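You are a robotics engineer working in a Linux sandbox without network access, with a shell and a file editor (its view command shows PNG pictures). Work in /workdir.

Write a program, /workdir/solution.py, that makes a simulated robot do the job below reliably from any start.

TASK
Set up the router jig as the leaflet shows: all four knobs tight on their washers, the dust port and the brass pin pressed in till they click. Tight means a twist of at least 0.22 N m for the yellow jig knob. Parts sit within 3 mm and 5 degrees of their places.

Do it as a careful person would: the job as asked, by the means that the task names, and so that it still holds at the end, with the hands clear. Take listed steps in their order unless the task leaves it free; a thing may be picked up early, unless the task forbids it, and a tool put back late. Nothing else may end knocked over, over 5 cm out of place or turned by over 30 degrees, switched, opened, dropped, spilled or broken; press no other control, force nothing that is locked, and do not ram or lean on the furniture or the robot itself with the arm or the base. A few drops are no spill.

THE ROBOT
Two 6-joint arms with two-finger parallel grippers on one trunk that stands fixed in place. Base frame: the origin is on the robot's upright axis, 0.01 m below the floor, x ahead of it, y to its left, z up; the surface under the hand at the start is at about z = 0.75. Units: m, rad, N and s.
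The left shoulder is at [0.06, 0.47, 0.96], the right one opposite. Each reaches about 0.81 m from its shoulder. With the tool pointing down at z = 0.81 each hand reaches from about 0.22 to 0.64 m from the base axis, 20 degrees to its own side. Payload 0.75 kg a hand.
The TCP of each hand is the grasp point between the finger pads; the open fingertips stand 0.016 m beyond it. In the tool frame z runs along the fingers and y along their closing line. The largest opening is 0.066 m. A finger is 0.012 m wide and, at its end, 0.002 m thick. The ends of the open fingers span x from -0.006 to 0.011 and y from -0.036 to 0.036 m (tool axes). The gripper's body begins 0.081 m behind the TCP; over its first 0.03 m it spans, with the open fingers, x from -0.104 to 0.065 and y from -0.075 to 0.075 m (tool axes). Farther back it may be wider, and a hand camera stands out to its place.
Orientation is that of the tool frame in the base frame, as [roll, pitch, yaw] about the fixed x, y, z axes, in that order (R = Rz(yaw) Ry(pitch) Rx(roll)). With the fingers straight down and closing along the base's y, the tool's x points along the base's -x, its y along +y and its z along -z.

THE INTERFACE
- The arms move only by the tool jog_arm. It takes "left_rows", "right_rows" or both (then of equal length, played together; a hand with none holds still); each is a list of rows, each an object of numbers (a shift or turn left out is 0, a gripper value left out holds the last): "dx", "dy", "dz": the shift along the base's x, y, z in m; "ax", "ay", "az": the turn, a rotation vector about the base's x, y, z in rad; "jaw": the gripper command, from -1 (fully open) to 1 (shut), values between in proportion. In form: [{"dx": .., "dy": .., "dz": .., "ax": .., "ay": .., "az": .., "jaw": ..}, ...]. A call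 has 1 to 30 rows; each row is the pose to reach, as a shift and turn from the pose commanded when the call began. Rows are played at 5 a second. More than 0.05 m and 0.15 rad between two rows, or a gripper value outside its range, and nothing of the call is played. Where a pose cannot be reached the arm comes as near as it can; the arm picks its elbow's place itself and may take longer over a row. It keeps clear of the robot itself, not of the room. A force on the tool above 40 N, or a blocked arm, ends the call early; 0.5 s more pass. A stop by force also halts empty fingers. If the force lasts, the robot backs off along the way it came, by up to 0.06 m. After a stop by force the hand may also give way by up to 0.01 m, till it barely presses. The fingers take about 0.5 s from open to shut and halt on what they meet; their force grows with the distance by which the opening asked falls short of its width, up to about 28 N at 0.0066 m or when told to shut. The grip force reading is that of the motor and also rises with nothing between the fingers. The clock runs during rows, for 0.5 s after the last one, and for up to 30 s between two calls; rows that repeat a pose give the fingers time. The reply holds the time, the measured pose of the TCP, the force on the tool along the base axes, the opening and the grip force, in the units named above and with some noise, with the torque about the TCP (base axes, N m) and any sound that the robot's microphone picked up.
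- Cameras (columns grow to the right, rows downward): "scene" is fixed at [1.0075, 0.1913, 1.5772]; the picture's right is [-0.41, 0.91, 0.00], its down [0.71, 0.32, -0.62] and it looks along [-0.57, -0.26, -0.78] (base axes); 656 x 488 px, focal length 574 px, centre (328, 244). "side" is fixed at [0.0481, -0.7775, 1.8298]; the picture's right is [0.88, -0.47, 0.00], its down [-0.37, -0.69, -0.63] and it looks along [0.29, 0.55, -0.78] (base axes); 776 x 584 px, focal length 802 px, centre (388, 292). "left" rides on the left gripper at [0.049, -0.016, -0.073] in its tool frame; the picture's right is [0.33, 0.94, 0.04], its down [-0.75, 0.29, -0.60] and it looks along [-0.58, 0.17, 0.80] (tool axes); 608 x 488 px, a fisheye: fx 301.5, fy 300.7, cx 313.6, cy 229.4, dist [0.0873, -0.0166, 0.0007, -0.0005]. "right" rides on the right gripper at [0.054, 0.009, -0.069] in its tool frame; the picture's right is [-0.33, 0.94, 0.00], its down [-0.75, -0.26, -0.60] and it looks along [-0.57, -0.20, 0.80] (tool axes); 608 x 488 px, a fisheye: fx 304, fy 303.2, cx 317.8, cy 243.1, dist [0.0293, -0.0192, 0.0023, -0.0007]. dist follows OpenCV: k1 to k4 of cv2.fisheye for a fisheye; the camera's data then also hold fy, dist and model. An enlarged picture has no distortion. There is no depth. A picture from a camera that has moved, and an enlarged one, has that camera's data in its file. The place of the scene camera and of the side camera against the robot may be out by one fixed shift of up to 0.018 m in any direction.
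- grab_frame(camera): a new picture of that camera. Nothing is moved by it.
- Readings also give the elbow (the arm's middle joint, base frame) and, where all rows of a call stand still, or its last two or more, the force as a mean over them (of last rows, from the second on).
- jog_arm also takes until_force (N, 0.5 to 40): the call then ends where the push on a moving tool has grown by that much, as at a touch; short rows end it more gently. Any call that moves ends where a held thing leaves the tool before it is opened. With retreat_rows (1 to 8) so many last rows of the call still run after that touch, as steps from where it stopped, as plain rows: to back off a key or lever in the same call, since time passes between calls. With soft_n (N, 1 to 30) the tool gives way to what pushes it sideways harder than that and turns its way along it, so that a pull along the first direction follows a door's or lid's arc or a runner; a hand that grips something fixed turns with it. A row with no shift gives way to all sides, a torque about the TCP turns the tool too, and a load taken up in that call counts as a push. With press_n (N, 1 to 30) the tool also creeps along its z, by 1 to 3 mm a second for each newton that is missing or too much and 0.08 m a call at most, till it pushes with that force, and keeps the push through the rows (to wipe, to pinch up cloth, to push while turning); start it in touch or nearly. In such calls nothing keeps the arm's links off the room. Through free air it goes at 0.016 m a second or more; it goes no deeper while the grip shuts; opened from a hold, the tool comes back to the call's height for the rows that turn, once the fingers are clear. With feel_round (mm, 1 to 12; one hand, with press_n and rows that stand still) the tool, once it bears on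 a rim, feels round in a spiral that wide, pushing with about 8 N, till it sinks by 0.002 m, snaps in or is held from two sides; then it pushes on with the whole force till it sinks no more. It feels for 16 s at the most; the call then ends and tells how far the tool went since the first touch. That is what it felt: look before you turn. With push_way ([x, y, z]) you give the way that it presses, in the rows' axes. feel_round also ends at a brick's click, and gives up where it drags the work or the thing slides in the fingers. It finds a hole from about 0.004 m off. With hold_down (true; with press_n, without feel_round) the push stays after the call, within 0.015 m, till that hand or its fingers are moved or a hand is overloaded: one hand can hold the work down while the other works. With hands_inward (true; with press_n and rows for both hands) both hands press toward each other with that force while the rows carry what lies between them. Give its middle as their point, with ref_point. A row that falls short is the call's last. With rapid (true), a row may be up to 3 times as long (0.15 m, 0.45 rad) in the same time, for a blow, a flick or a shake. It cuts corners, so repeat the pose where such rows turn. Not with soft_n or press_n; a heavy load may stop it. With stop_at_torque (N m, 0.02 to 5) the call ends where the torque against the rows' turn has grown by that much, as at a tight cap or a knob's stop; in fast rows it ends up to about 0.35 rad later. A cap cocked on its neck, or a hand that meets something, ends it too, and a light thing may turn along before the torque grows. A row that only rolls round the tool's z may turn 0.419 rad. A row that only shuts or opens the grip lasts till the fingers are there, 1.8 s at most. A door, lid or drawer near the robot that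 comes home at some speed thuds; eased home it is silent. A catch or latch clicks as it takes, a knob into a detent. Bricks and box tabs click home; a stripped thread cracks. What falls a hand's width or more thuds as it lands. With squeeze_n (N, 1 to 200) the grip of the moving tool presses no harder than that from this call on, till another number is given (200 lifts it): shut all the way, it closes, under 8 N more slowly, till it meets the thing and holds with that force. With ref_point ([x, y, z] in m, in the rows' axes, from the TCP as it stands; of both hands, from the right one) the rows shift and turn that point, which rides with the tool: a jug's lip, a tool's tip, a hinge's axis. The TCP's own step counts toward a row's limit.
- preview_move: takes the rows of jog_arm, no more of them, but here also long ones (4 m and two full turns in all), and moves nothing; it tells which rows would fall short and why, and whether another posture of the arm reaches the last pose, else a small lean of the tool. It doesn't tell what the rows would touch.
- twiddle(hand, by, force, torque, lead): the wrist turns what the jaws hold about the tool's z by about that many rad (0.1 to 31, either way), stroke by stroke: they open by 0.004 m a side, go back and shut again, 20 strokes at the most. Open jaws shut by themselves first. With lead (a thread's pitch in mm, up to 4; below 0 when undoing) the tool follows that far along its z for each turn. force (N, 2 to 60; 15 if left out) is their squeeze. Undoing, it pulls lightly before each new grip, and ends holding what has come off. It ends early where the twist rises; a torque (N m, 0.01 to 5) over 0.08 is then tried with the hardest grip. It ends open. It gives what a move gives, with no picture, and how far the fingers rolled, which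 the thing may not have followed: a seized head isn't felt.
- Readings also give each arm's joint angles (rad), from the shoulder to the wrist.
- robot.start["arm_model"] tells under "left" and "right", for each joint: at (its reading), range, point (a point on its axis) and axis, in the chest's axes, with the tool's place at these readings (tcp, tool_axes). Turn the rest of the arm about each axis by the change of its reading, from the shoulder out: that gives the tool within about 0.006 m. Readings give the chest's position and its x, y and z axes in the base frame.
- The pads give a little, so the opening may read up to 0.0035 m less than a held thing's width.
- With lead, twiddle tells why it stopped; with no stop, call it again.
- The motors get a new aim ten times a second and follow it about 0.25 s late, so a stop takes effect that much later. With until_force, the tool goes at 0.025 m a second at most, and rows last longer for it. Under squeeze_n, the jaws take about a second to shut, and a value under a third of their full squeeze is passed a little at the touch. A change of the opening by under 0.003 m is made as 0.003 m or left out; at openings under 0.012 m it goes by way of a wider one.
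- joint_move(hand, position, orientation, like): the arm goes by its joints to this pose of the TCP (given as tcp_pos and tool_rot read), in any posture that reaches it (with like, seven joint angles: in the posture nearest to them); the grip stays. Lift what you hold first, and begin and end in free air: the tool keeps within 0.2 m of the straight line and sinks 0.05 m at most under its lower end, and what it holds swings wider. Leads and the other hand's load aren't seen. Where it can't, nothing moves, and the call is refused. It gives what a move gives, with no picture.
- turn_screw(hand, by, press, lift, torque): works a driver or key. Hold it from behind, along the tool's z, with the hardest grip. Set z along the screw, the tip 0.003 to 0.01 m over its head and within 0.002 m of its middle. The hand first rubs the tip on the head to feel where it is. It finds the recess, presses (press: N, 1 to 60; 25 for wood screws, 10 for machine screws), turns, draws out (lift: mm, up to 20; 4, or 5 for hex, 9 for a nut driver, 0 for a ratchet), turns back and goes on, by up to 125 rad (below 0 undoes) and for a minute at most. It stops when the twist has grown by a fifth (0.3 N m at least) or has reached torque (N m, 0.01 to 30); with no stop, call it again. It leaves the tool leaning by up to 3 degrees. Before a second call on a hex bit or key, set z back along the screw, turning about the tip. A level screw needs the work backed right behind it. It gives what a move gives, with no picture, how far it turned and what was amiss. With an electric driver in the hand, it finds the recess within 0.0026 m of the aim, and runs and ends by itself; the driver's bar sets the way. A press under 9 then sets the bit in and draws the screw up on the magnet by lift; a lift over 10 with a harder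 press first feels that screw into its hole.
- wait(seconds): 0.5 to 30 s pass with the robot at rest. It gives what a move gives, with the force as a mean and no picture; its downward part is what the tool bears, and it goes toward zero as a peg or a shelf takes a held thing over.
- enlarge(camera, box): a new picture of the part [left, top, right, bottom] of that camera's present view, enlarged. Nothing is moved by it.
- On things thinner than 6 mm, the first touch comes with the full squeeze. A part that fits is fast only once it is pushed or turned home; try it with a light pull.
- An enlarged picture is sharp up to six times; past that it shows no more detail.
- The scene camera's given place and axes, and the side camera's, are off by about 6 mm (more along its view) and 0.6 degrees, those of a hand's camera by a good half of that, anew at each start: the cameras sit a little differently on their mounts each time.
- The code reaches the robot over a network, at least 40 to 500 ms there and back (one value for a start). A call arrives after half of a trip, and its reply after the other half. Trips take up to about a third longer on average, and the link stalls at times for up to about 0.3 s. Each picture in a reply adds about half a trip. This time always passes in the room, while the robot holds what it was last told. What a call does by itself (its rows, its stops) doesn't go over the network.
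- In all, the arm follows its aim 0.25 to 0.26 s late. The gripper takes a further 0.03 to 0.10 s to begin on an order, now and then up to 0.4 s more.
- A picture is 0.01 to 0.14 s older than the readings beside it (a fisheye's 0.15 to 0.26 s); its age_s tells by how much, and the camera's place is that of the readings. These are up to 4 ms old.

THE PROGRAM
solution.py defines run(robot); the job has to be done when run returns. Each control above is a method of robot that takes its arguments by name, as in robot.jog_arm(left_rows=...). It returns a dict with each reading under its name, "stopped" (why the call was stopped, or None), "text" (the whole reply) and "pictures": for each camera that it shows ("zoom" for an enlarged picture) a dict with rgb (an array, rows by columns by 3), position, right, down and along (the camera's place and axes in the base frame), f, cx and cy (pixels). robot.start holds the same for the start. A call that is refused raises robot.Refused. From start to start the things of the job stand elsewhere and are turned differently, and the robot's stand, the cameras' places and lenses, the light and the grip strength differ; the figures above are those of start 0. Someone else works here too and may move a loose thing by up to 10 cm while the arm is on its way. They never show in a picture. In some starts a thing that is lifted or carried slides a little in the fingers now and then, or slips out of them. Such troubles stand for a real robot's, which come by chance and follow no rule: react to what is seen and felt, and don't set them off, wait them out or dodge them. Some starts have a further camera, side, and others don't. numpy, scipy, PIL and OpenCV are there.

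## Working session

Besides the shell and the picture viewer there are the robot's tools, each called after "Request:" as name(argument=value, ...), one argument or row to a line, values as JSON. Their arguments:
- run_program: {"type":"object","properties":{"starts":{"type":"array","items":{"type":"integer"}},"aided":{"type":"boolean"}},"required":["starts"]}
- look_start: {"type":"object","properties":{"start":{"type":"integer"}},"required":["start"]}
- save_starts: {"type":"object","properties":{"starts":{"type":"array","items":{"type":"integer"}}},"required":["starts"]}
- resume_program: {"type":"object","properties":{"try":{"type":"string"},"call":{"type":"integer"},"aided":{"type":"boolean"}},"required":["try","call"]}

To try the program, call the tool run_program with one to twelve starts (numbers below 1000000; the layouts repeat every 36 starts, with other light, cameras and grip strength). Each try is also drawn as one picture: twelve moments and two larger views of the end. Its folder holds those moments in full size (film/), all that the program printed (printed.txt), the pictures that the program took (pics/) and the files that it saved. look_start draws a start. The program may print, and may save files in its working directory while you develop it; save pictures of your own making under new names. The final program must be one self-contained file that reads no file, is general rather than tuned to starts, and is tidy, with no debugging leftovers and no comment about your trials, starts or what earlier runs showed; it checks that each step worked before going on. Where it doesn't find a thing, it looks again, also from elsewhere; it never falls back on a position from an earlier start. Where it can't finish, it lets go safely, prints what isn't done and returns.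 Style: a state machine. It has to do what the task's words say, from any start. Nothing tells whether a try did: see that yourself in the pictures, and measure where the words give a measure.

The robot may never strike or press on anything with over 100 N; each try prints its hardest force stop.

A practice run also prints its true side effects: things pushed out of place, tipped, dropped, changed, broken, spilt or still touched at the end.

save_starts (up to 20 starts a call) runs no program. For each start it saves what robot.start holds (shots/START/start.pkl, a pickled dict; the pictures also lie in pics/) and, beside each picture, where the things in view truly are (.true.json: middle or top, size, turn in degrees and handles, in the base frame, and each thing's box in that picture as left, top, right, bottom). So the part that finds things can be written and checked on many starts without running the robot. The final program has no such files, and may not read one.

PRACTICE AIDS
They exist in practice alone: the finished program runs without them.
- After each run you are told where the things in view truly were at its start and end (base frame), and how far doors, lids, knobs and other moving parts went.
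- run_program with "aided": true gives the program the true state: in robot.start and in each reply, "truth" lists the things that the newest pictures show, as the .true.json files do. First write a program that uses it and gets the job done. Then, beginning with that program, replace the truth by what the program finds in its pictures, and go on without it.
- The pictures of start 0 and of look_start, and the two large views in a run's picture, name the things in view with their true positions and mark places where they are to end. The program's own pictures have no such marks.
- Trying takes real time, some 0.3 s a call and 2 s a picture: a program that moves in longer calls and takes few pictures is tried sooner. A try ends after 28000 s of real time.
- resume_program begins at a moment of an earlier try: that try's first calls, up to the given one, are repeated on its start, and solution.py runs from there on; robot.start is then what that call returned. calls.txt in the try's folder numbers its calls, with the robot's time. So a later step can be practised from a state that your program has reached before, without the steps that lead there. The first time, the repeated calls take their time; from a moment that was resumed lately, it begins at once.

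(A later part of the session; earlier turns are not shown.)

View /workdir/tmp/a.png

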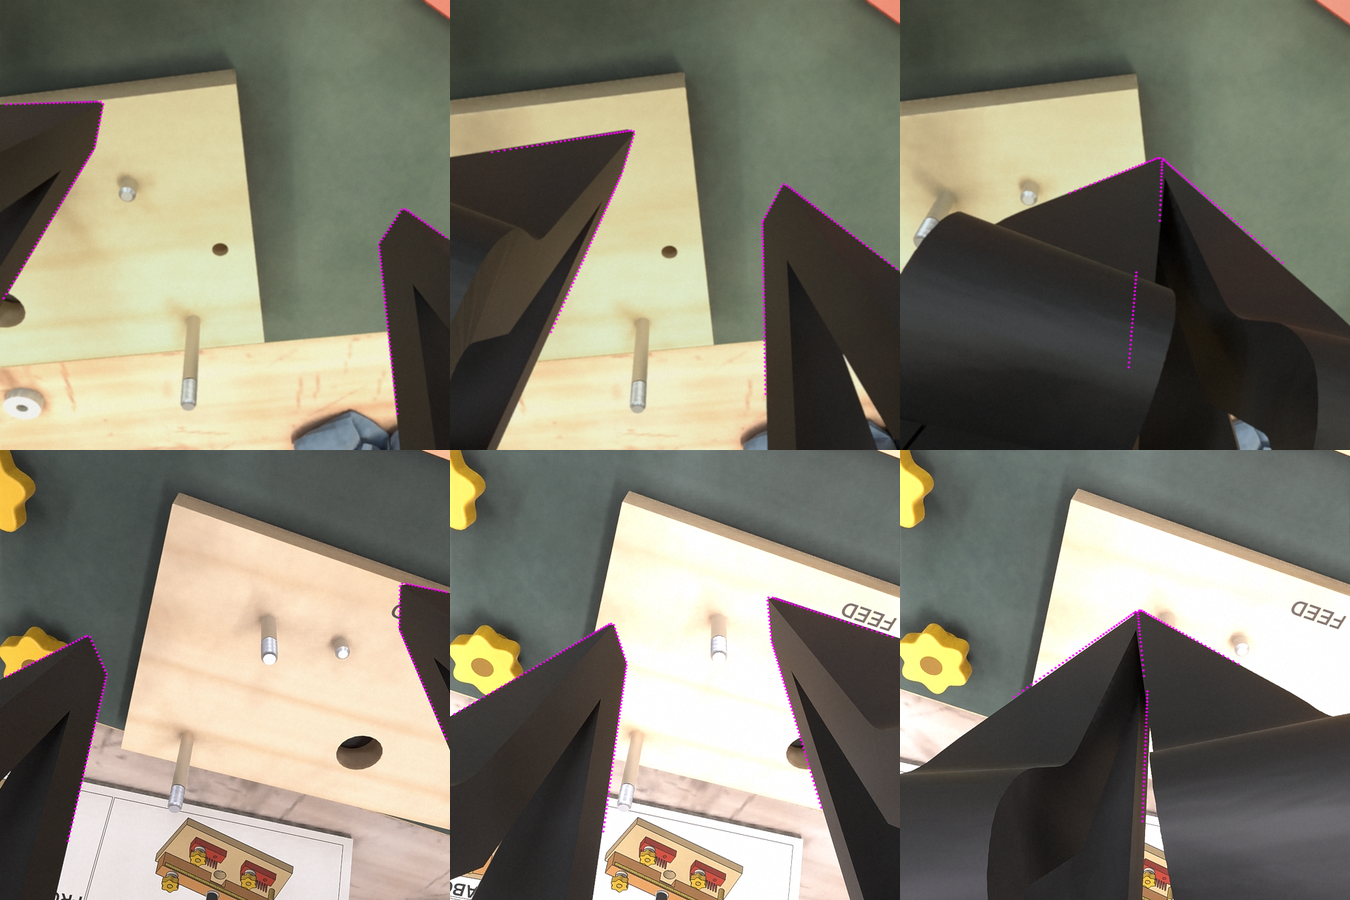

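```bash
cd /workdir && ls -la . src exp tmp runs | head -120
```

```text
.:
total 68
drwxr-xr-x  9 agent agent  4096 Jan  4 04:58 .
drwxr-xr-x 22 root  root   4096 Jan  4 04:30 ..
drwxr-xr-x  2 agent agent  4096 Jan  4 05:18 exp
drwxr-xr-x  2 agent agent  4096 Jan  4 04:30 pics
drwxr-xr-x 10 agent agent  4096 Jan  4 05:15 runs
drwxr-xr-x 38 agent agent  4096 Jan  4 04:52 shots
-rw-r--r--  1 agent agent 25474 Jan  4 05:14 solution.py
drwxr-xr-x  2 agent agent  4096 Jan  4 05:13 src
drwxr-xr-x  3 agent agent  4096 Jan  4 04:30 start0
drwxr-xr-x  2 agent agent  4096 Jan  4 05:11 tmp

exp:
total 52
drwxr-xr-x 2 agent agent 4096 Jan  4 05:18 .
drwxr-xr-x 9 agent agent 4096 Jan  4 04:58 ..
-rw-r--r-- 1 agent agent 2500 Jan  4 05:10 dev.py
-rw-r--r-- 1 agent agent  872 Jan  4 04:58 e1.py
-rw-r--r-- 1 agent agent 1971 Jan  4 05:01 e2.py
-rw-r--r-- 1 agent agent 2125 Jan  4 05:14 e3.py
-rw-r--r-- 1 agent agent 1629 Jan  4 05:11 fitbase.py
-rw-r--r-- 1 agent agent 2742 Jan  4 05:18 fitfinger.py
-rw-r--r-- 1 agent agent 1320 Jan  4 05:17 fr.py
-rw-r--r-- 1 agent agent 3741 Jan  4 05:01 head.py
-rw-r--r-- 1 agent agent  829 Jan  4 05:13 kin.py
-rw-r--r-- 1 agent agent 1840 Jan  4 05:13 kin2.py
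-rw-r--r-- 1 agent agent  696 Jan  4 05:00 m.py

runs:
total 40
drwxr-xr-x 10 agent agent 4096 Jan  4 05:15 .
drwxr-xr-x  9 agent agent 4096 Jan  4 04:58 ..
drwxr-xr-x  4 agent agent 4096 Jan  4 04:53 003_start0
drwxr-xr-x  4 agent agent 4096 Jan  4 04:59 004_start0
drwxr-xr-x  4 agent agent 4096 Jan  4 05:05 005_start0
drwxr-xr-x  4 agent agent 4096 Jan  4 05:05 005_start11
drwxr-xr-x  4 agent agent 4096 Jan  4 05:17 006_start0
drwxr-xr-x  4 agent agent 4096 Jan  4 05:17 006_start11
drwxr-xr-x  4 agent agent 4096 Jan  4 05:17 006_start20
drwxr-xr-x  4 agent agent 4096 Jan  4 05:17 006_start9

src:
total 36
drwxr-xr-x 2 agent agent 4096 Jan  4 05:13 .
drwxr-xr-x 9 agent agent 4096 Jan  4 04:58 ..
-rw-r--r-- 1 agent agent 2271 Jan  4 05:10 a_geom.py
-rw-r--r-- 1 agent agent 5436 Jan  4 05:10 b_shapes.py
-rw-r--r-- 1 agent agent 9043 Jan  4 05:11 d_vision.py
-rw-r--r-- 1 agent agent 2858 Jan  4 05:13 e_kin.py

tmp:
total 25032
drwxr-xr-x 2 agent agent    4096 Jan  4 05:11 .
drwxr-xr-x 9 agent agent    4096 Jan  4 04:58 ..
-rw-r--r-- 1 agent agent 1485206 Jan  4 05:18 a.png
-rw-r--r-- 1 agent agent 2710418 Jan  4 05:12 a0.png
-rw-r--r-- 1 agent agent 2781448 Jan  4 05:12 a11.png
-rw-r--r-- 1 agent agent  445728 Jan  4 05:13 basefits.pkl
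-rw-r--r-- 1 agent agent 6045122 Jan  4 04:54 s0.png
-rw-r--r-- 1 agent agent 6167933 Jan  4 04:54 s1.png
-rw-r--r-- 1 agent agent 5877484 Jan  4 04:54 s2.png
-rw-r--r-- 1 agent agent     545 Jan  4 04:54 tab.py
-rw-r--r-- 1 agent agent     564 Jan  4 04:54 tab2.py
-rw-r--r-- 1 agent agent   90140 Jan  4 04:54 truth.pkl
```

```bash
cd /workdir && cat src/a_geom.py src/b_shapes.py src/e_kin.py
```

```text
"""Sets up the router jig: pin, fence, dust port, combs, washers and knobs."""

import itertools
from dataclasses import dataclass, field

import cv2
import numpy as np
from scipy.optimize import least_squares
from scipy.spatial import ConvexHull
from scipy.spatial.transform import Rotation

MM = 1e-3
DEG = np.pi / 180
EX, EY, EZ = np.eye(3)


# ---------------------------------------------------------------- geometry

def norm(v):
    return float(np.linalg.norm(v))


def unit(v):
    return np.asarray(v, float) / (np.linalg.norm(v, axis=-1, keepdims=True) + 1e-12)


def wrap(angle, period=2 * np.pi):
    return (angle + period / 2) % period - period / 2


def rot(vector):
    return cv2.Rodrigues(np.array(vector, float))[0]


def rotvec(matrix):
    return Rotation.from_matrix(matrix[:3, :3]).as_rotvec()


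def rot_between(a, b):
    """The smallest rotation that takes direction a to direction b."""
    axis = np.cross(a, b)
    if norm(axis) < 1e-9:
        axis = np.cross(a, [0.6, 0.64, 0.48]) * 1e-9
    return rot(unit(axis) * angle_between(a, b))


def angle_between(a, b):
    return float(np.arctan2(norm(np.cross(a, b)), np.dot(a, b)))


def heading(vector):
    return float(np.arctan2(vector[1], vector[0]))


def level(angle):
    return np.array([np.cos(angle), np.sin(angle), 0.0])


def pose(position=(0, 0, 0), rotation=None):
    T = np.eye(4)
    T[:3, 3] = position
    if rotation is not None:
        T[:3, :3] = rotation
    return T


def flat(position, yaw=0.0):
    return pose(position, rot(EZ * yaw))


def inv(T):
    return pose(-T[:3, :3].T @ T[:3, 3], T[:3, :3].T)


def apply(T, points):
    return np.asarray(points, float) @ T[:3, :3].T + T[:3, 3]


def shifted(T, shift):
    return pose(T[:3, 3] + shift, T[:3, :3])


def turned(T, rotation, about):
    return pose(about + rotation @ (T[:3, 3] - about), rotation @ T[:3, :3])


def moved(T, step):
    """T after a step: a shift of its origin and a turn about that origin."""
    return pose(T[:3, 3] + step[:3], rot(step[3:]) @ T[:3, :3])


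def step_between(A, B):
    return np.r_[B[:3, 3] - A[:3, 3], rotvec(B[:3, :3] @ A[:3, :3].T)]


def blend(A, B, share):
    return moved(A, step_between(A, B) * share)


def tilt_of(T):
    return angle_between(T[:3, 2], EZ)


# ---------------------------------------------------------------- shapes

class Solids:
    """Convex bodies as stacked half spaces, for sight and clearance tests."""

    def __init__(self, planes=()):
        self.planes = list(planes)

    @classmethod
    def around(cls, *clouds):
        return cls(np.unique(ConvexHull(c).equations.round(7), axis=0) for c in clouds)

    def at(self, T, grow=0.0):
        placed = []
        for p in self.planes:
            n = p[:, :3] @ T[:3, :3].T
            placed.append(np.c_[n, p[:, 3] - n @ T[:3, 3] - grow])
        return Solids(placed)

    def __add__(self, other):
        return Solids(self.planes + other.planes)

    def hide(self, eye, points):
        """Which of the points the bodies hide from the eye."""
        hidden = np.zeros(len(points), bool)
        for p in self.planes:
            start = p[:, :3] @ eye + p[:, 3]
            rate = (points - eye) @ p[:, :3].T
            t = -start / np.where(np.abs(rate) < 1e-12, 1e-12, rate)
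            enter = np.where(rate < 0, t, 0).max(1)
            leave = np.where(rate >= 0, t, 1).min(1)
            hidden |= enter < np.minimum(leave, 1)
        return hidden

    def gap(self, points):
        """A lower bound of each point's distance to the bodies; negative inside."""
        gaps = [(points @ p[:, :3].T + p[:, 3]).max(1) for p in self.planes]
        return np.min(gaps, axis=0) if gaps else np.ones(len(points))


def circle(radius, centre=(0, 0), sides=40):
    a = np.arange(sides) * 2 * np.pi / sides
    return np.c_[np.cos(a), np.sin(a)] * radius + centre


def rectangle(x0, x1, y0, y1):
    return np.array([[x0, y0], [x1, y0], [x1, y1], [x0, y1]], float)


def ring(outline, z):
    return np.c_[outline, np.full(len(outline), z)]


class Shape:
    """The edges and the bulk of a part in its own frame, given in millimetres."""

    def __init__(self, scale):
        self.unit = scale * MM
        self.edges = np.zeros((0, 15))
        self.solids = Solids()
        self.corners = np.zeros((0, 3))

    def _add(self, a, b, n1, n2, sharp, weight):
        columns = [a * self.unit, b * self.unit, n1, n2] + [
            np.broadcast_to(v, len(a))[:, None] for v in (sharp, weight, len(self.edges))]
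        self.edges = np.r_[self.edges, np.hstack(columns)]

    def loft(self, rings, crisp, weight=1.0):
        """A skin over rings; crisp tells which rings show as lines even off the silhouette."""
        rings = np.array(rings, float)
        nxt = np.roll(rings, -1, axis=1)
        sides = unit(np.cross((nxt - rings)[:-1] + (nxt - rings)[1:], rings[1:] - rings[:-1]))
        cap = np.tile(EZ, (1, rings.shape[1], 1))
        faces = np.concatenate([-cap, sides, cap])
        for k in range(len(rings)):
            if crisp[k] is not None:
                self._add(rings[k], nxt[k], faces[k], faces[k + 1], crisp[k], weight)
        for k, side in enumerate(sides):
            before = np.roll(side, 1, axis=0)
            self._add(rings[k], rings[k + 1], before, side, 0, weight)
        return self

    def bulk(self, *rings):
        cloud = np.concatenate(rings) * self.unit
        self.solids = self.solids + Solids.around(cloud)
        self.corners = np.r_[self.corners, cloud]
        return self

    def block(self, outline, z0, z1, weight=1.0, crisp=(1, 1)):
        rings = ring(outline, z0), ring(outline, z1)
        return self.loft(rings, crisp, weight).bulk(*rings)

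    def lathe(self, profile, centre=(0, 0), weight=1.0):
        """A convex turned body; profile lists (radius, height, crisp) from below."""
        self.loft([ring(circle(r, centre), z) for r, z, _ in profile], [c for *_, c in profile], weight)
        return self.bulk(*[ring(circle(r, centre, 12), z) for r, z, _ in profile])

    def line(self, points, facing, weight=1.0, closed=True):
        """A line that is drawn on a face, such as the rim of a hole."""
        a, b = np.array(points, float), np.roll(points, -1, axis=0)
        if not closed:
            a, b = a[:-1], b[:-1]
        normal = np.tile(facing, (len(a), 1))
        self._add(a, b, normal, normal, 1, weight)
        return self

    def outline(self, T, view, spacing):
        """Evenly spaced points on the edges that face the view, with directions and weights."""
        eye = apply(inv(T), view.eye)
        a, b, n1, n2 = (self.edges[:, k:k + 3] for k in (0, 3, 6, 9))
        sight = unit(eye - (a + b) / 2)
        c1, c2 = (n1 * sight).sum(1), (n2 * sight).sum(1)
        front, back = np.maximum(c1, c2), np.minimum(c1, c2)
        silhouette = (front > 0) & (back <= 0)
        shown = silhouette | ((self.edges[:, 12] > 0) & (back > 0.05))
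        a, b, sight = a[shown], b[shown], sight[shown]
        distance = np.linalg.norm(eye - (a + b) / 2, axis=1)
        length = np.linalg.norm(np.cross(b - a, sight), axis=1) / distance * view.f
        total = np.r_[0, np.cumsum(length)]
        marks = np.arange(spacing / 2, total[-1], max(spacing, total[-1] / 4000))
        k = np.searchsorted(total, marks, side="right") - 1
        points = a[k] + (b - a)[k] * ((marks - total[k]) / length[k])[:, None]
        keep = view.inside(apply(T, points))
        keep[keep] = ~self.solids.at(np.eye(4), -0.15 * MM).hide(eye, points[keep])
        weight = self.edges[shown, 13] * np.where(silhouette[shown], 1, self.edges[shown, 12])
        return points[keep], unit(b - a)[k][keep], weight[k][keep]


# ---------------------------------------------------------------- arm kinematics

UPPER, CRANK, FOREARM, WRIST = 0.3, 0.05955, 0.3, 0.1997
LOWEST = np.array([-3.05, -1.81, 0.04, -3.05, -1.83, -3.05])
HIGHEST = np.array([3.05, 1.22, 3.1, 3.05, 2.19, 3.05])
ENCODER = 2 * np.pi / 4096
DOWN = np.diag([-1.0, 1.0, -1.0])


class Chain:
    """Kinematics of one arm; the left arm mirrors the right one."""

    def __init__(self, shoulder):
        self.shoulder = np.array(shoulder, float)
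        self.side = 1.0 if shoulder[1] < 0 else -1.0

    def frames(self, q):
        """The joints' points and axes, and the pose of the tool."""
        s = self.side
        turn = rot(EZ * s * q[0])
        upper = turn @ rot(EY * q[1])
        elbow = self.shoulder + upper @ [CRANK, 0, UPPER]
        fore = upper @ rot(EY * (q[2] - np.pi / 2)) @ rot(EX * s * q[3])
        wrist = elbow + fore[:, 0] * FOREARM
        hand = fore @ rot(EY * q[4]) @ rot(EX * s * q[5])
        points = np.array([self.shoulder, self.shoulder, elbow, wrist, wrist, wrist])
        axes = np.array([s * EZ, turn[:, 1], turn[:, 1], s * fore[:, 0], fore[:, 1], s * hand[:, 0]])
        return points, axes, pose(wrist + hand[:, 0] * WRIST, hand @ rot(EY * np.pi / 2))

    def tool(self, q):
        return self.frames(q)[2]

    def jacobian(self, q, point=None):
        points, axes, tool = self.frames(q)
        return np.r_[np.cross(axes, (tool[:3, 3] if point is None else point) - points).T, axes.T]

    def joints(self, T, near):
        """The joint angles nearest to near that give this tool pose, or None."""
        s = self.side
        to_wrist = T[:3, 3] - T[:3, 2] * WRIST - self.shoulder
        link, span = np.hypot(UPPER, CRANK), norm(to_wrist)
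        bend = (span ** 2 - link ** 2 - FOREARM ** 2) / (2 * link * FOREARM)
        if abs(bend) > 1:
            return None
        bend, crank = np.arccos(bend), np.arctan2(CRANK, UPPER)
        pitch = np.arctan2(norm(to_wrist[:2]), to_wrist[2])
        pitch -= np.arctan2(FOREARM * np.sin(bend), link + FOREARM * np.cos(bend))
        arm = np.array([s * heading(to_wrist), pitch - crank, bend + crank])
        fore = rot(EZ * s * arm[0]) @ rot(EY * (arm[1] + arm[2] - np.pi / 2))
        M = fore.T @ T[:3, :3] @ rot(-EY * np.pi / 2)
        a, b, c = np.arctan2(M[1, 0], -M[2, 0]), np.arccos(np.clip(M[0, 0], -1, 1)), np.arctan2(M[0, 1], M[0, 2])
        options = [np.r_[arm, wrap(np.array(w))] for w in ((s * a, b, s * c), (s * a + np.pi, -b, s * c + np.pi))]
        return min(options, key=lambda q: abs(q[3] - near[3]))

    def loads(self, q):
        """The moments that a unit weight at the elbow, the wrist and the tool puts on the joints."""
        points, axes, tool = self.frames(q)
        return [(np.cross(spot - points, -EZ) * axes).sum(1) for spot in (points[2], points[3], tool[:3, 3])]
```

```bash
cd /workdir && cat src/d_vision.py; cat exp/dev.py exp/head.py exp/m.py
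```

```text
# ---------------------------------------------------------------- fitting shapes to pictures

class View:
    """A picture without distortion and the pose of its camera."""

    def __init__(self, picture, T, cover=None):
        self.rgb = picture["rgb"]
        self.f, self.centre = picture["f"], np.array([picture["cx"], picture["cy"]]) - 0.5
        self.T = T
        self.cover = cover or Solids()
        self.tone = self.rgb.astype(np.float32)
        self.smoothed = {}

    @property
    def eye(self):
        return self.T[:3, 3]

    def smooth(self, sigma):
        if sigma not in self.smoothed:
            self.smoothed[sigma] = cv2.GaussianBlur(self.tone, (0, 0), sigma)
        return self.smoothed[sigma]

    def project(self, points):
        c = (points - self.eye) @ self.T[:3, :3]
        return c[..., :2] / np.maximum(c[..., 2:], 1e-4) * self.f + self.centre

    def rays(self, pixels):
        xy = (np.asarray(pixels, float) - self.centre) / self.f
        return unit(np.concatenate([xy, np.ones_like(xy[..., :1])], -1) @ self.T[:3, :3].T)

    def inside(self, points, border=4):
        u = self.project(points)
        return ((u > border) & (u < np.array(self.rgb.shape[1::-1]) - 1 - border)).all(-1)

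    def sees(self, points):
        return self.inside(points) & ~self.cover.hide(self.eye, points)

    def colours(self, points):
        return sample(self.rgb, self.project(points)[None])[0].astype(float)

    def normals(self, points, directions):
        along = unit(self.project(points + directions * 1e-4) - self.project(points))
        return np.c_[-along[:, 1], along[:, 0]]

    def slopes(self, points, normals, origin):
        """How the points move along their normals (pixels) with a step of their body."""
        c = (points - self.eye) @ self.T[:3, :3]
        g = np.c_[normals, -(normals * c[:, :2]).sum(1) / c[:, 2]] * (self.f / c[:, 2:])
        g = g @ self.T[:3, :3].T
        return np.c_[g, np.cross(points - origin, g)]


def sample(image, pixels):
    pixels = pixels.astype(np.float32)
    return cv2.remap(image, pixels[..., 0], pixels[..., 1], cv2.INTER_LINEAR, borderMode=cv2.BORDER_REPLICATE)


def contrast_across(view, pixels, normals, reach, sigma):
    """The contrast across each edge point for offsets from -reach to reach along its normal."""
    offsets = np.arange(-reach - 1, reach + 2)
    lines = pixels[:, None] + normals[:, None] * offsets[:, None]
    sideways = (np.c_[normals[:, 1], -normals[:, 0]] * 1.5 * sigma)[:, None]
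    left, middle, right = (sample(view.smooth(sigma), lines + k * sideways) for k in (-1, 0, 1))
    mean = (left + middle + right) / 3
    across = np.linalg.norm(mean[:, 2:] - mean[:, :-2], axis=2) / 2
    along = np.linalg.norm(left - right, axis=2)[:, 1:-1] / (3 * sigma)
    return np.maximum(across - 0.7 * along, 0) * sigma, mean[:, 1:-1].mean(2) + 40


def edges_near(view, pixels, normals, reach, sigma, count=4):
    """The offsets and the strengths (0 to 1) of the clearest edges along each normal."""
    c, brightness = contrast_across(view, pixels, normals, reach + 1, sigma)
    before, here, after = c[:, :-2], c[:, 1:-1], c[:, 2:]
    peaks = np.where((here >= before) & (here > after) & (here > 0.8), here / brightness[:, 1:-1], 0)
    k = np.argsort(-peaks, axis=1)[:, :count]
    before, here, after, peaks = (np.take_along_axis(v, k, 1) for v in (before, here, after, peaks))
    offsets = k - reach + np.clip(0.5 * (before - after) / (before - 2 * here + after - 1e-9), -0.5, 0.5)
    return offsets, peaks ** 2 / (peaks ** 2 + 0.025 ** 2)


@dataclass
class Fit:
    T: np.ndarray
    support: float = 0.0
    points: int = 0
    information: np.ndarray = field(default_factory=lambda: np.zeros((6, 6)))


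def doubt(shift, turn):
    """The information matrix of a pose that is known within these spreads."""
    return np.diag(1 / np.r_[np.broadcast_to(shift, 3), np.broadcast_to(turn, 3)] ** 2)


def visible_outline(shape, T, view, spacing, hiding=None):
    points, directions, weights = shape.outline(T, view, spacing)
    cover = view.cover + hiding if hiding else view.cover
    keep = ~cover.hide(view.eye, apply(T, points))
    return points[keep], directions[keep], weights[keep]


def refine(shape, T, views, prior, reach=12, hiding=None, anchor=None):
    """The pose near T at which the shape's edges lie best on the edges in the views."""
    anchor = T if anchor is None else anchor
    fit = Fit(T)
    stages = [r for r in (32, 20, 12, 7, 4, 3) if r <= reach]
    for reach in stages:
        sigma = 2.0 if reach > 12 else 1.0
        found = []
        for view in views:
            points, directions, weights = visible_outline(shape, T, view, 4 if reach < 7 else 6, hiding)
            if len(points) >= 5:
                world = apply(T, points)
                pixels, normals = view.project(world), view.normals(world, directions @ T[:3, :3].T)
                found.append((view, points, weights, pixels, normals, *edges_near(view, pixels, normals, reach, sigma)))
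        if not found:
            return Fit(T)
        for width in reach * np.array([0.7, 0.55, 0.45, 0.35, 0.3]):
            H, g, agreeing, total = np.zeros((6, 6)), np.zeros(6), 0.0, 0.0
            for view, points, weights, pixels, normals, offsets, strengths in found:
                world = apply(T, points)
                misses = offsets - ((view.project(world) - pixels) * normals).sum(1)[:, None]
                votes = strengths * np.exp(-0.5 * (misses / width) ** 2)
                rows, best = np.arange(len(points)), votes.argmax(1)
                w = votes[rows, best] * weights * min(1.0, 60 / len(points)) / width ** 2
                J = view.slopes(world, normals, T[:3, 3])
                H += J.T @ (J * w[:, None])
                g += J.T @ (w * misses[rows, best])
                agreeing += ((strengths * np.exp(-0.5 * (misses / 1.5) ** 2)).max(1) * weights).sum()
                total += weights.sum()
            T = moved(T, np.linalg.solve(H + prior, g + prior @ step_between(T, anchor)))
        fit = Fit(T, float(agreeing / total), int(total), H)
    return fit


def best_shifts(shape, T, view, radius, hiding=None, count=3):
    """Poses like T, shifted across the line of sight by up to radius to where the edges match best."""
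    points, directions, weights = visible_outline(shape, T, view, 7, hiding)
    if len(points) < 5:
        return []
    world = apply(T, points)
    pixels, normals = view.project(world), view.normals(world, directions @ T[:3, :3].T)
    middle = world.mean(0)
    sight = unit(middle - view.eye)
    axes = np.array([unit(np.cross(sight, view.T[:3, 1]))])
    axes = np.r_[axes, np.cross(sight, axes)]
    slopes = view.slopes(world, normals, middle)[:, :3] @ axes.T
    per_metre = np.median(np.linalg.norm(slopes, axis=1))
    ticks = np.linspace(-radius, radius, int(np.clip(radius * per_metre / 2.5, 3, 30)) * 2 + 1)
    grid = np.stack(np.meshgrid(ticks, ticks), -1).reshape(-1, 2)
    width = max(2.0, (ticks[1] - ticks[0]) * per_metre * 0.7)
    shrink = 2 ** int(np.log2(width / 1.2))
    field_ = oriented_edges(view, shrink)
    angles = np.round(np.arctan2(normals[:, 1], normals[:, 0]) / np.pi * len(field_)).astype(int) % len(field_)
    spots = np.round((view.project(world[None] + (grid @ axes)[:, None]) + 0.5) / shrink - 0.5).astype(int)
    spots = np.clip(spots, 0, np.array(field_.shape[:0:-1]) - 1)
    scores = (field_[angles, spots[..., 1], spots[..., 0]] @ weights).reshape(len(ticks), -1).astype(np.float32)
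    peaks = np.where(scores >= cv2.dilate(scores, np.ones((5, 5))), scores, 0).ravel()
    return [(peaks[k] / weights.sum(), shifted(T, grid[k] @ axes)) for k in np.argsort(-peaks)[:count] if peaks[k] > 0]


def oriented_edges(view, shrink, ways=12):
    """For each direction of an edge's normal, how clearly such an edge runs near each pixel."""
    if ("edges", shrink) not in view.smoothed:
        image = cv2.resize(view.smooth(1.0), None, fx=1 / shrink, fy=1 / shrink, interpolation=cv2.INTER_AREA)
        image = np.log(image + 40)
        gx, gy = (cv2.Sobel(image, cv2.CV_32F, *d) / 8 for d in ((1, 0), (0, 1)))
        xx, yy, xy = (gx * gx).sum(2), (gy * gy).sum(2), (gx * gy).sum(2)
        power, way = np.hypot(xx - yy, 2 * xy), np.arctan2(2 * xy, xx - yy) / 2
        strength = power / (power + 0.04 ** 2)
        view.smoothed["edges", shrink] = np.array([
            cv2.GaussianBlur(strength * np.cos(way - k * np.pi / ways).astype(np.float32) ** 16, (0, 0), 0.8)
            for k in range(ways)])
    return view.smoothed["edges", shrink]


def locate(shape, guesses, view, prior, radius, hiding=None, tries=3):
    """The best fit of the shape within radius of any of the guessed poses."""
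    starts = [s for T in guesses for s in best_shifts(shape, T, view, radius, hiding)]
    starts.sort(key=lambda s: -s[0])
    fits = [refine(shape, T, [view], prior, 20, hiding) for _, T in starts[:tries]]
    return max(fits, key=lambda fit: fit.support, default=Fit(guesses[0]))

import glob,pickle,sys,time
for _f in sorted(glob.glob('/workdir/src/*.py')): exec(compile(open(_f).read(),_f,'exec'),globals())
sys.path.insert(0,'/workdir/exp')
from m import montage
np.set_printoptions(suppress=True,precision=2,linewidth=170)
TRUTH=pickle.load(open('/workdir/tmp/truth.pkl','rb'))
def tr(s,name): return [t for t in TRUTH[s%36] if name in t['name']]
def camT(p):
    u,_,vt=np.linalg.svd(np.c_[p['right'],p['down'],p['along']]); return pose(p['position'],u@vt)
def draw(view,items,img=None):
    img=view.rgb.copy() if img is None else img
    for it in items:
        sh,T=it[:2]; col=it[2] if len(it)>2 else (255,0,255)
        pts,_,_=visible_outline(sh,T,view,5)
        for u in view.project(apply(T,pts)): cv2.circle(img,(int(u[0]*16),int(u[1]*16)),16,col,-1,cv2.LINE_AA,4)
    return img
def bundle(make,P,free,obs,iters=3,prior=None,verbose=True):
    "obs: list of [view,T,(hiding)]; P: dict of params; refines P[free] and poses, via edge offsets"
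    for it in range(iters):
        sh=make(P); k=len(free); S=np.eye(k)*4; b=np.zeros(k); rms=[]
        alt=[]
        for n in free:
            Q=dict(P);Q[n]+=0.02; alt.append(make(Q))
        for o in obs:
            v=o[0]; f=refine(sh,o[1],[v],doubt(.02,.2),7,hiding=o[2] if len(o)>2 else None); o[1]=T=f.T
            pts,d,w=visible_outline(sh,T,v,3,o[2] if len(o)>2 else None)
            # edge index of each point
            a,bb=sh.edges[:,:3],sh.edges[:,3:6]; ab=bb-a
            t=np.clip(((pts[:,None]-a)*ab).sum(2)/((ab*ab).sum(1)+1e-18),0,1); e=np.linalg.norm(pts[:,None]-a-t[...,None]*ab,axis=2).argmin(1); t=t[np.arange(len(e)),e]
            W=apply(T,pts);px=v.project(W);nn=v.normals(W,d@T[:3,:3].T)
            off,st=edges_near(v,px,nn,6,1.0); wd=2.5 if it<iters-2 else 1.2
            vo=st*np.exp(-.5*(off/wd)**2); j=vo.argmax(1); r=off[np.arange(len(j)),j]; w=vo.max(1)*w
            J=v.slopes(W,nn,T[:3,3])
            Jp=np.array([((v.project(apply(T,s2.edges[e,:3]*(1-t[:,None])+s2.edges[e,3:6]*t[:,None]))-px)*nn).sum(1)/0.02 for s2 in alt]).T
            A=J.T@(J*w[:,None])+doubt(.05,.5);B=J.T@(Jp*w[:,None]);C=Jp.T@(Jp*w[:,None])
            Ai=np.linalg.inv(A); S+=C-B.T@Ai@B; b+=Jp.T@(w*r)-B.T@Ai@(J.T@(w*r)); rms.append((np.sqrt((w*r*r).sum()/w.sum()),f.support))
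        dp=np.linalg.solve(S,b)
        for n,x in zip(free,dp): P[n]+=x
    if verbose: print(np.mean(rms,0),' '.join(f"{n}={P[n]:.2f}({s:.2f})" for n,s in zip(free,np.sqrt(np.diag(np.linalg.inv(S))))))
    return P
import numpy as np, time, pickle, os
from scipy.spatial.transform import Rotation as Rot
def rot(v): return Rot.from_rotvec(v).as_matrix()
def rv(R): return Rot.from_matrix(R).as_rotvec()
DOWN=np.diag([-1.,1,-1])
class A:
    def __init__(s,robot,h):
        s.r=robot;s.h=h;s.last=robot.start
        s.cp=s.p.copy();s.cR=s.R.copy();s.jaw=-1
    @property
    def p(s): return np.array(s.last[s.h+'_tcp_pos'])
    @property
    def R(s): return Rot.from_euler('xyz',s.last[s.h+'_tool_rot']).as_matrix()
    @property
    def F(s): return np.array(s.last[s.h+'_wrist_force'])
    def go(s,p,R=None,step=0.03,jaw=None,hold=0,**kw):
        R=s.cR if R is None else R
        d=np.array(p)-s.cp; w=rv(R@s.cR.T)
        n=int(max(1,np.ceil(np.linalg.norm(d)/step),np.ceil(np.linalg.norm(w)/0.12)))
        if n+hold>30:
            s.go(s.cp+d/2,rot(w/2)@s.cR,step,jaw,**kw); return s.go(p,R,step,jaw,hold,**kw)
        rows=[]
        for i in list(range(1,n+1))+[n]*hold:
            r=dict(zip(['dx','dy','dz','ax','ay','az'],[float(x) for x in np.r_[d,w]*i/n]))
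            if jaw is not None: r['jaw']=jaw
            rows.append(r)
        s.last=s.r.jog_arm(**{s.h+'_rows':rows},**kw)
        s.cp=np.array(p,float);s.cR=R
        if s.last['stopped']: print('STOP',s.last['stopped']); s.cp=s.p.copy(); s.cR=s.R.copy()
        return s.last
    def err(s): return np.round((s.p-s.cp)*1e3,1), np.round(np.degrees(rv(s.R@s.cR.T)),2)
def ori(yaw=0,lean=0,az=None):
    "tool down, turned by yaw about z; lean: fingers swing toward azimuth az (default yaw)"
    az=yaw if az is None else az
    return rot(np.radians(lean)*np.array([np.sin(np.radians(az)),-np.cos(np.radians(az)),0]))@rot([0,0,np.radians(yaw)])@DOWN
LOG=[]
def shot(a,mag=1.0,c=(304,244),tag=''):
    if mag==0: r=a.r.grab_frame(camera=a.h); p=r['pictures'][a.h]
    else:
        hw=244/mag
        r=a.r.enlarge(camera=a.h,box=[int(c[0]-hw),int(c[1]-hw),int(c[0]+hw),int(c[1]+hw)]); p=r['pictures']['zoom']
    LOG.append(dict(tag=tag,hand=a.h,pic=p,read={k:v for k,v in a.last.items() if k not in('pictures','text')},truth=r.get('truth'),cp=a.cp.copy(),cR=a.cR.copy()))
    return p
def save(): pickle.dump(LOG,open('log.pkl','wb'))
def cam_of(a):
    p=a.r.start['pictures'][a.h]
    R0=Rot.from_euler('xyz',a.r.start[a.h+'_tool_rot']).as_matrix();p0=np.array(a.r.start[a.h+'_tcp_pos'])
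    Rc=np.c_[p['right'],p['down'],p['along']]
    return a.R@R0.T@Rc, a.p+a.R@R0.T@(p['position']-p0), p
def fish(a,P):
    Rc,c,p=cam_of(a); X=(np.atleast_2d(P)-c)@Rc
    r=np.hypot(X[:,0],X[:,1]); th=np.arctan2(r,X[:,2]); k=p['dist']
    td=th*(1+k[0]*th**2+k[1]*th**4+k[2]*th**6+k[3]*th**8)
    return np.c_[p['cx']+p['f']*td*X[:,0]/r, p['cy']+p['fy']*td*X[:,1]/r]
def shot_at(a,P,pad=10,tag=''):
    u=fish(a,P); lo=np.maximum(u.min(0)-pad,[60,0]); hi=np.minimum(u.max(0)+pad,[548,420])
    try: r=a.r.enlarge(camera=a.h,box=[int(lo[0]),int(lo[1]),int(hi[0]),int(hi[1])])
    except a.r.Refused as e: print('refused',e); return
    p=r['pictures']['zoom']
    LOG.append(dict(tag=tag,hand=a.h,pic=p,read={k:v for k,v in a.last.items() if k not in('pictures','text')},truth=r.get('truth'),cp=a.cp.copy(),cR=a.cR.copy(),box=(lo,hi)))
    return p
def truth(robot,name):
    T=pickle.load(open('/workdir/tmp/truth.pkl','rb'))
    s=int(os.getcwd().split('start')[-1].split('_')[0])%36
    return [t for t in T[s] if name in t['name']]
def corners(t,m=0):
    c=np.array(t['centre']);s=np.array(t['size'])/2+m
    if t['tilt']>45: s=np.array([s[2],s[2],s[0]])
    return c+(np.array([[i,j,k] for i in(-1,1) for j in(-1,1) for k in(-1,1)])*s)@rot([0,0,np.radians(t['yaw'])]).T
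def reach(a,p,R): return np.linalg.norm(np.array(p)-0.2*R[:,2]-[0.06,0.47 if a.h=='left' else -0.47,0.96])
import sys
from PIL import Image, ImageDraw
def montage(fs,out='/workdir/tmp/a.png',cols=3,size=500):
    ims=[Image.open(f).convert('RGB') if isinstance(f,str) else Image.fromarray(f) for f in fs]
    ims=[im.resize((size,int(im.height*size/im.width)),Image.LANCZOS) for im in ims]
    h=max(im.height for im in ims); cols=min(cols,len(ims))
    W=Image.new('RGB',(size*cols,h*((len(ims)+cols-1)//cols)))
    for i,im in enumerate(ims):
        if isinstance(fs[i],str): ImageDraw.Draw(im).text((3,3),fs[i].split('/')[-1],fill=(255,0,255))
        W.paste(im,((i%cols)*size,(i//cols)*h))
    W.save(out)
if __name__=='__main__': montage(sys.argv[3:],cols=int(sys.argv[1]),size=int(sys.argv[2]))
```

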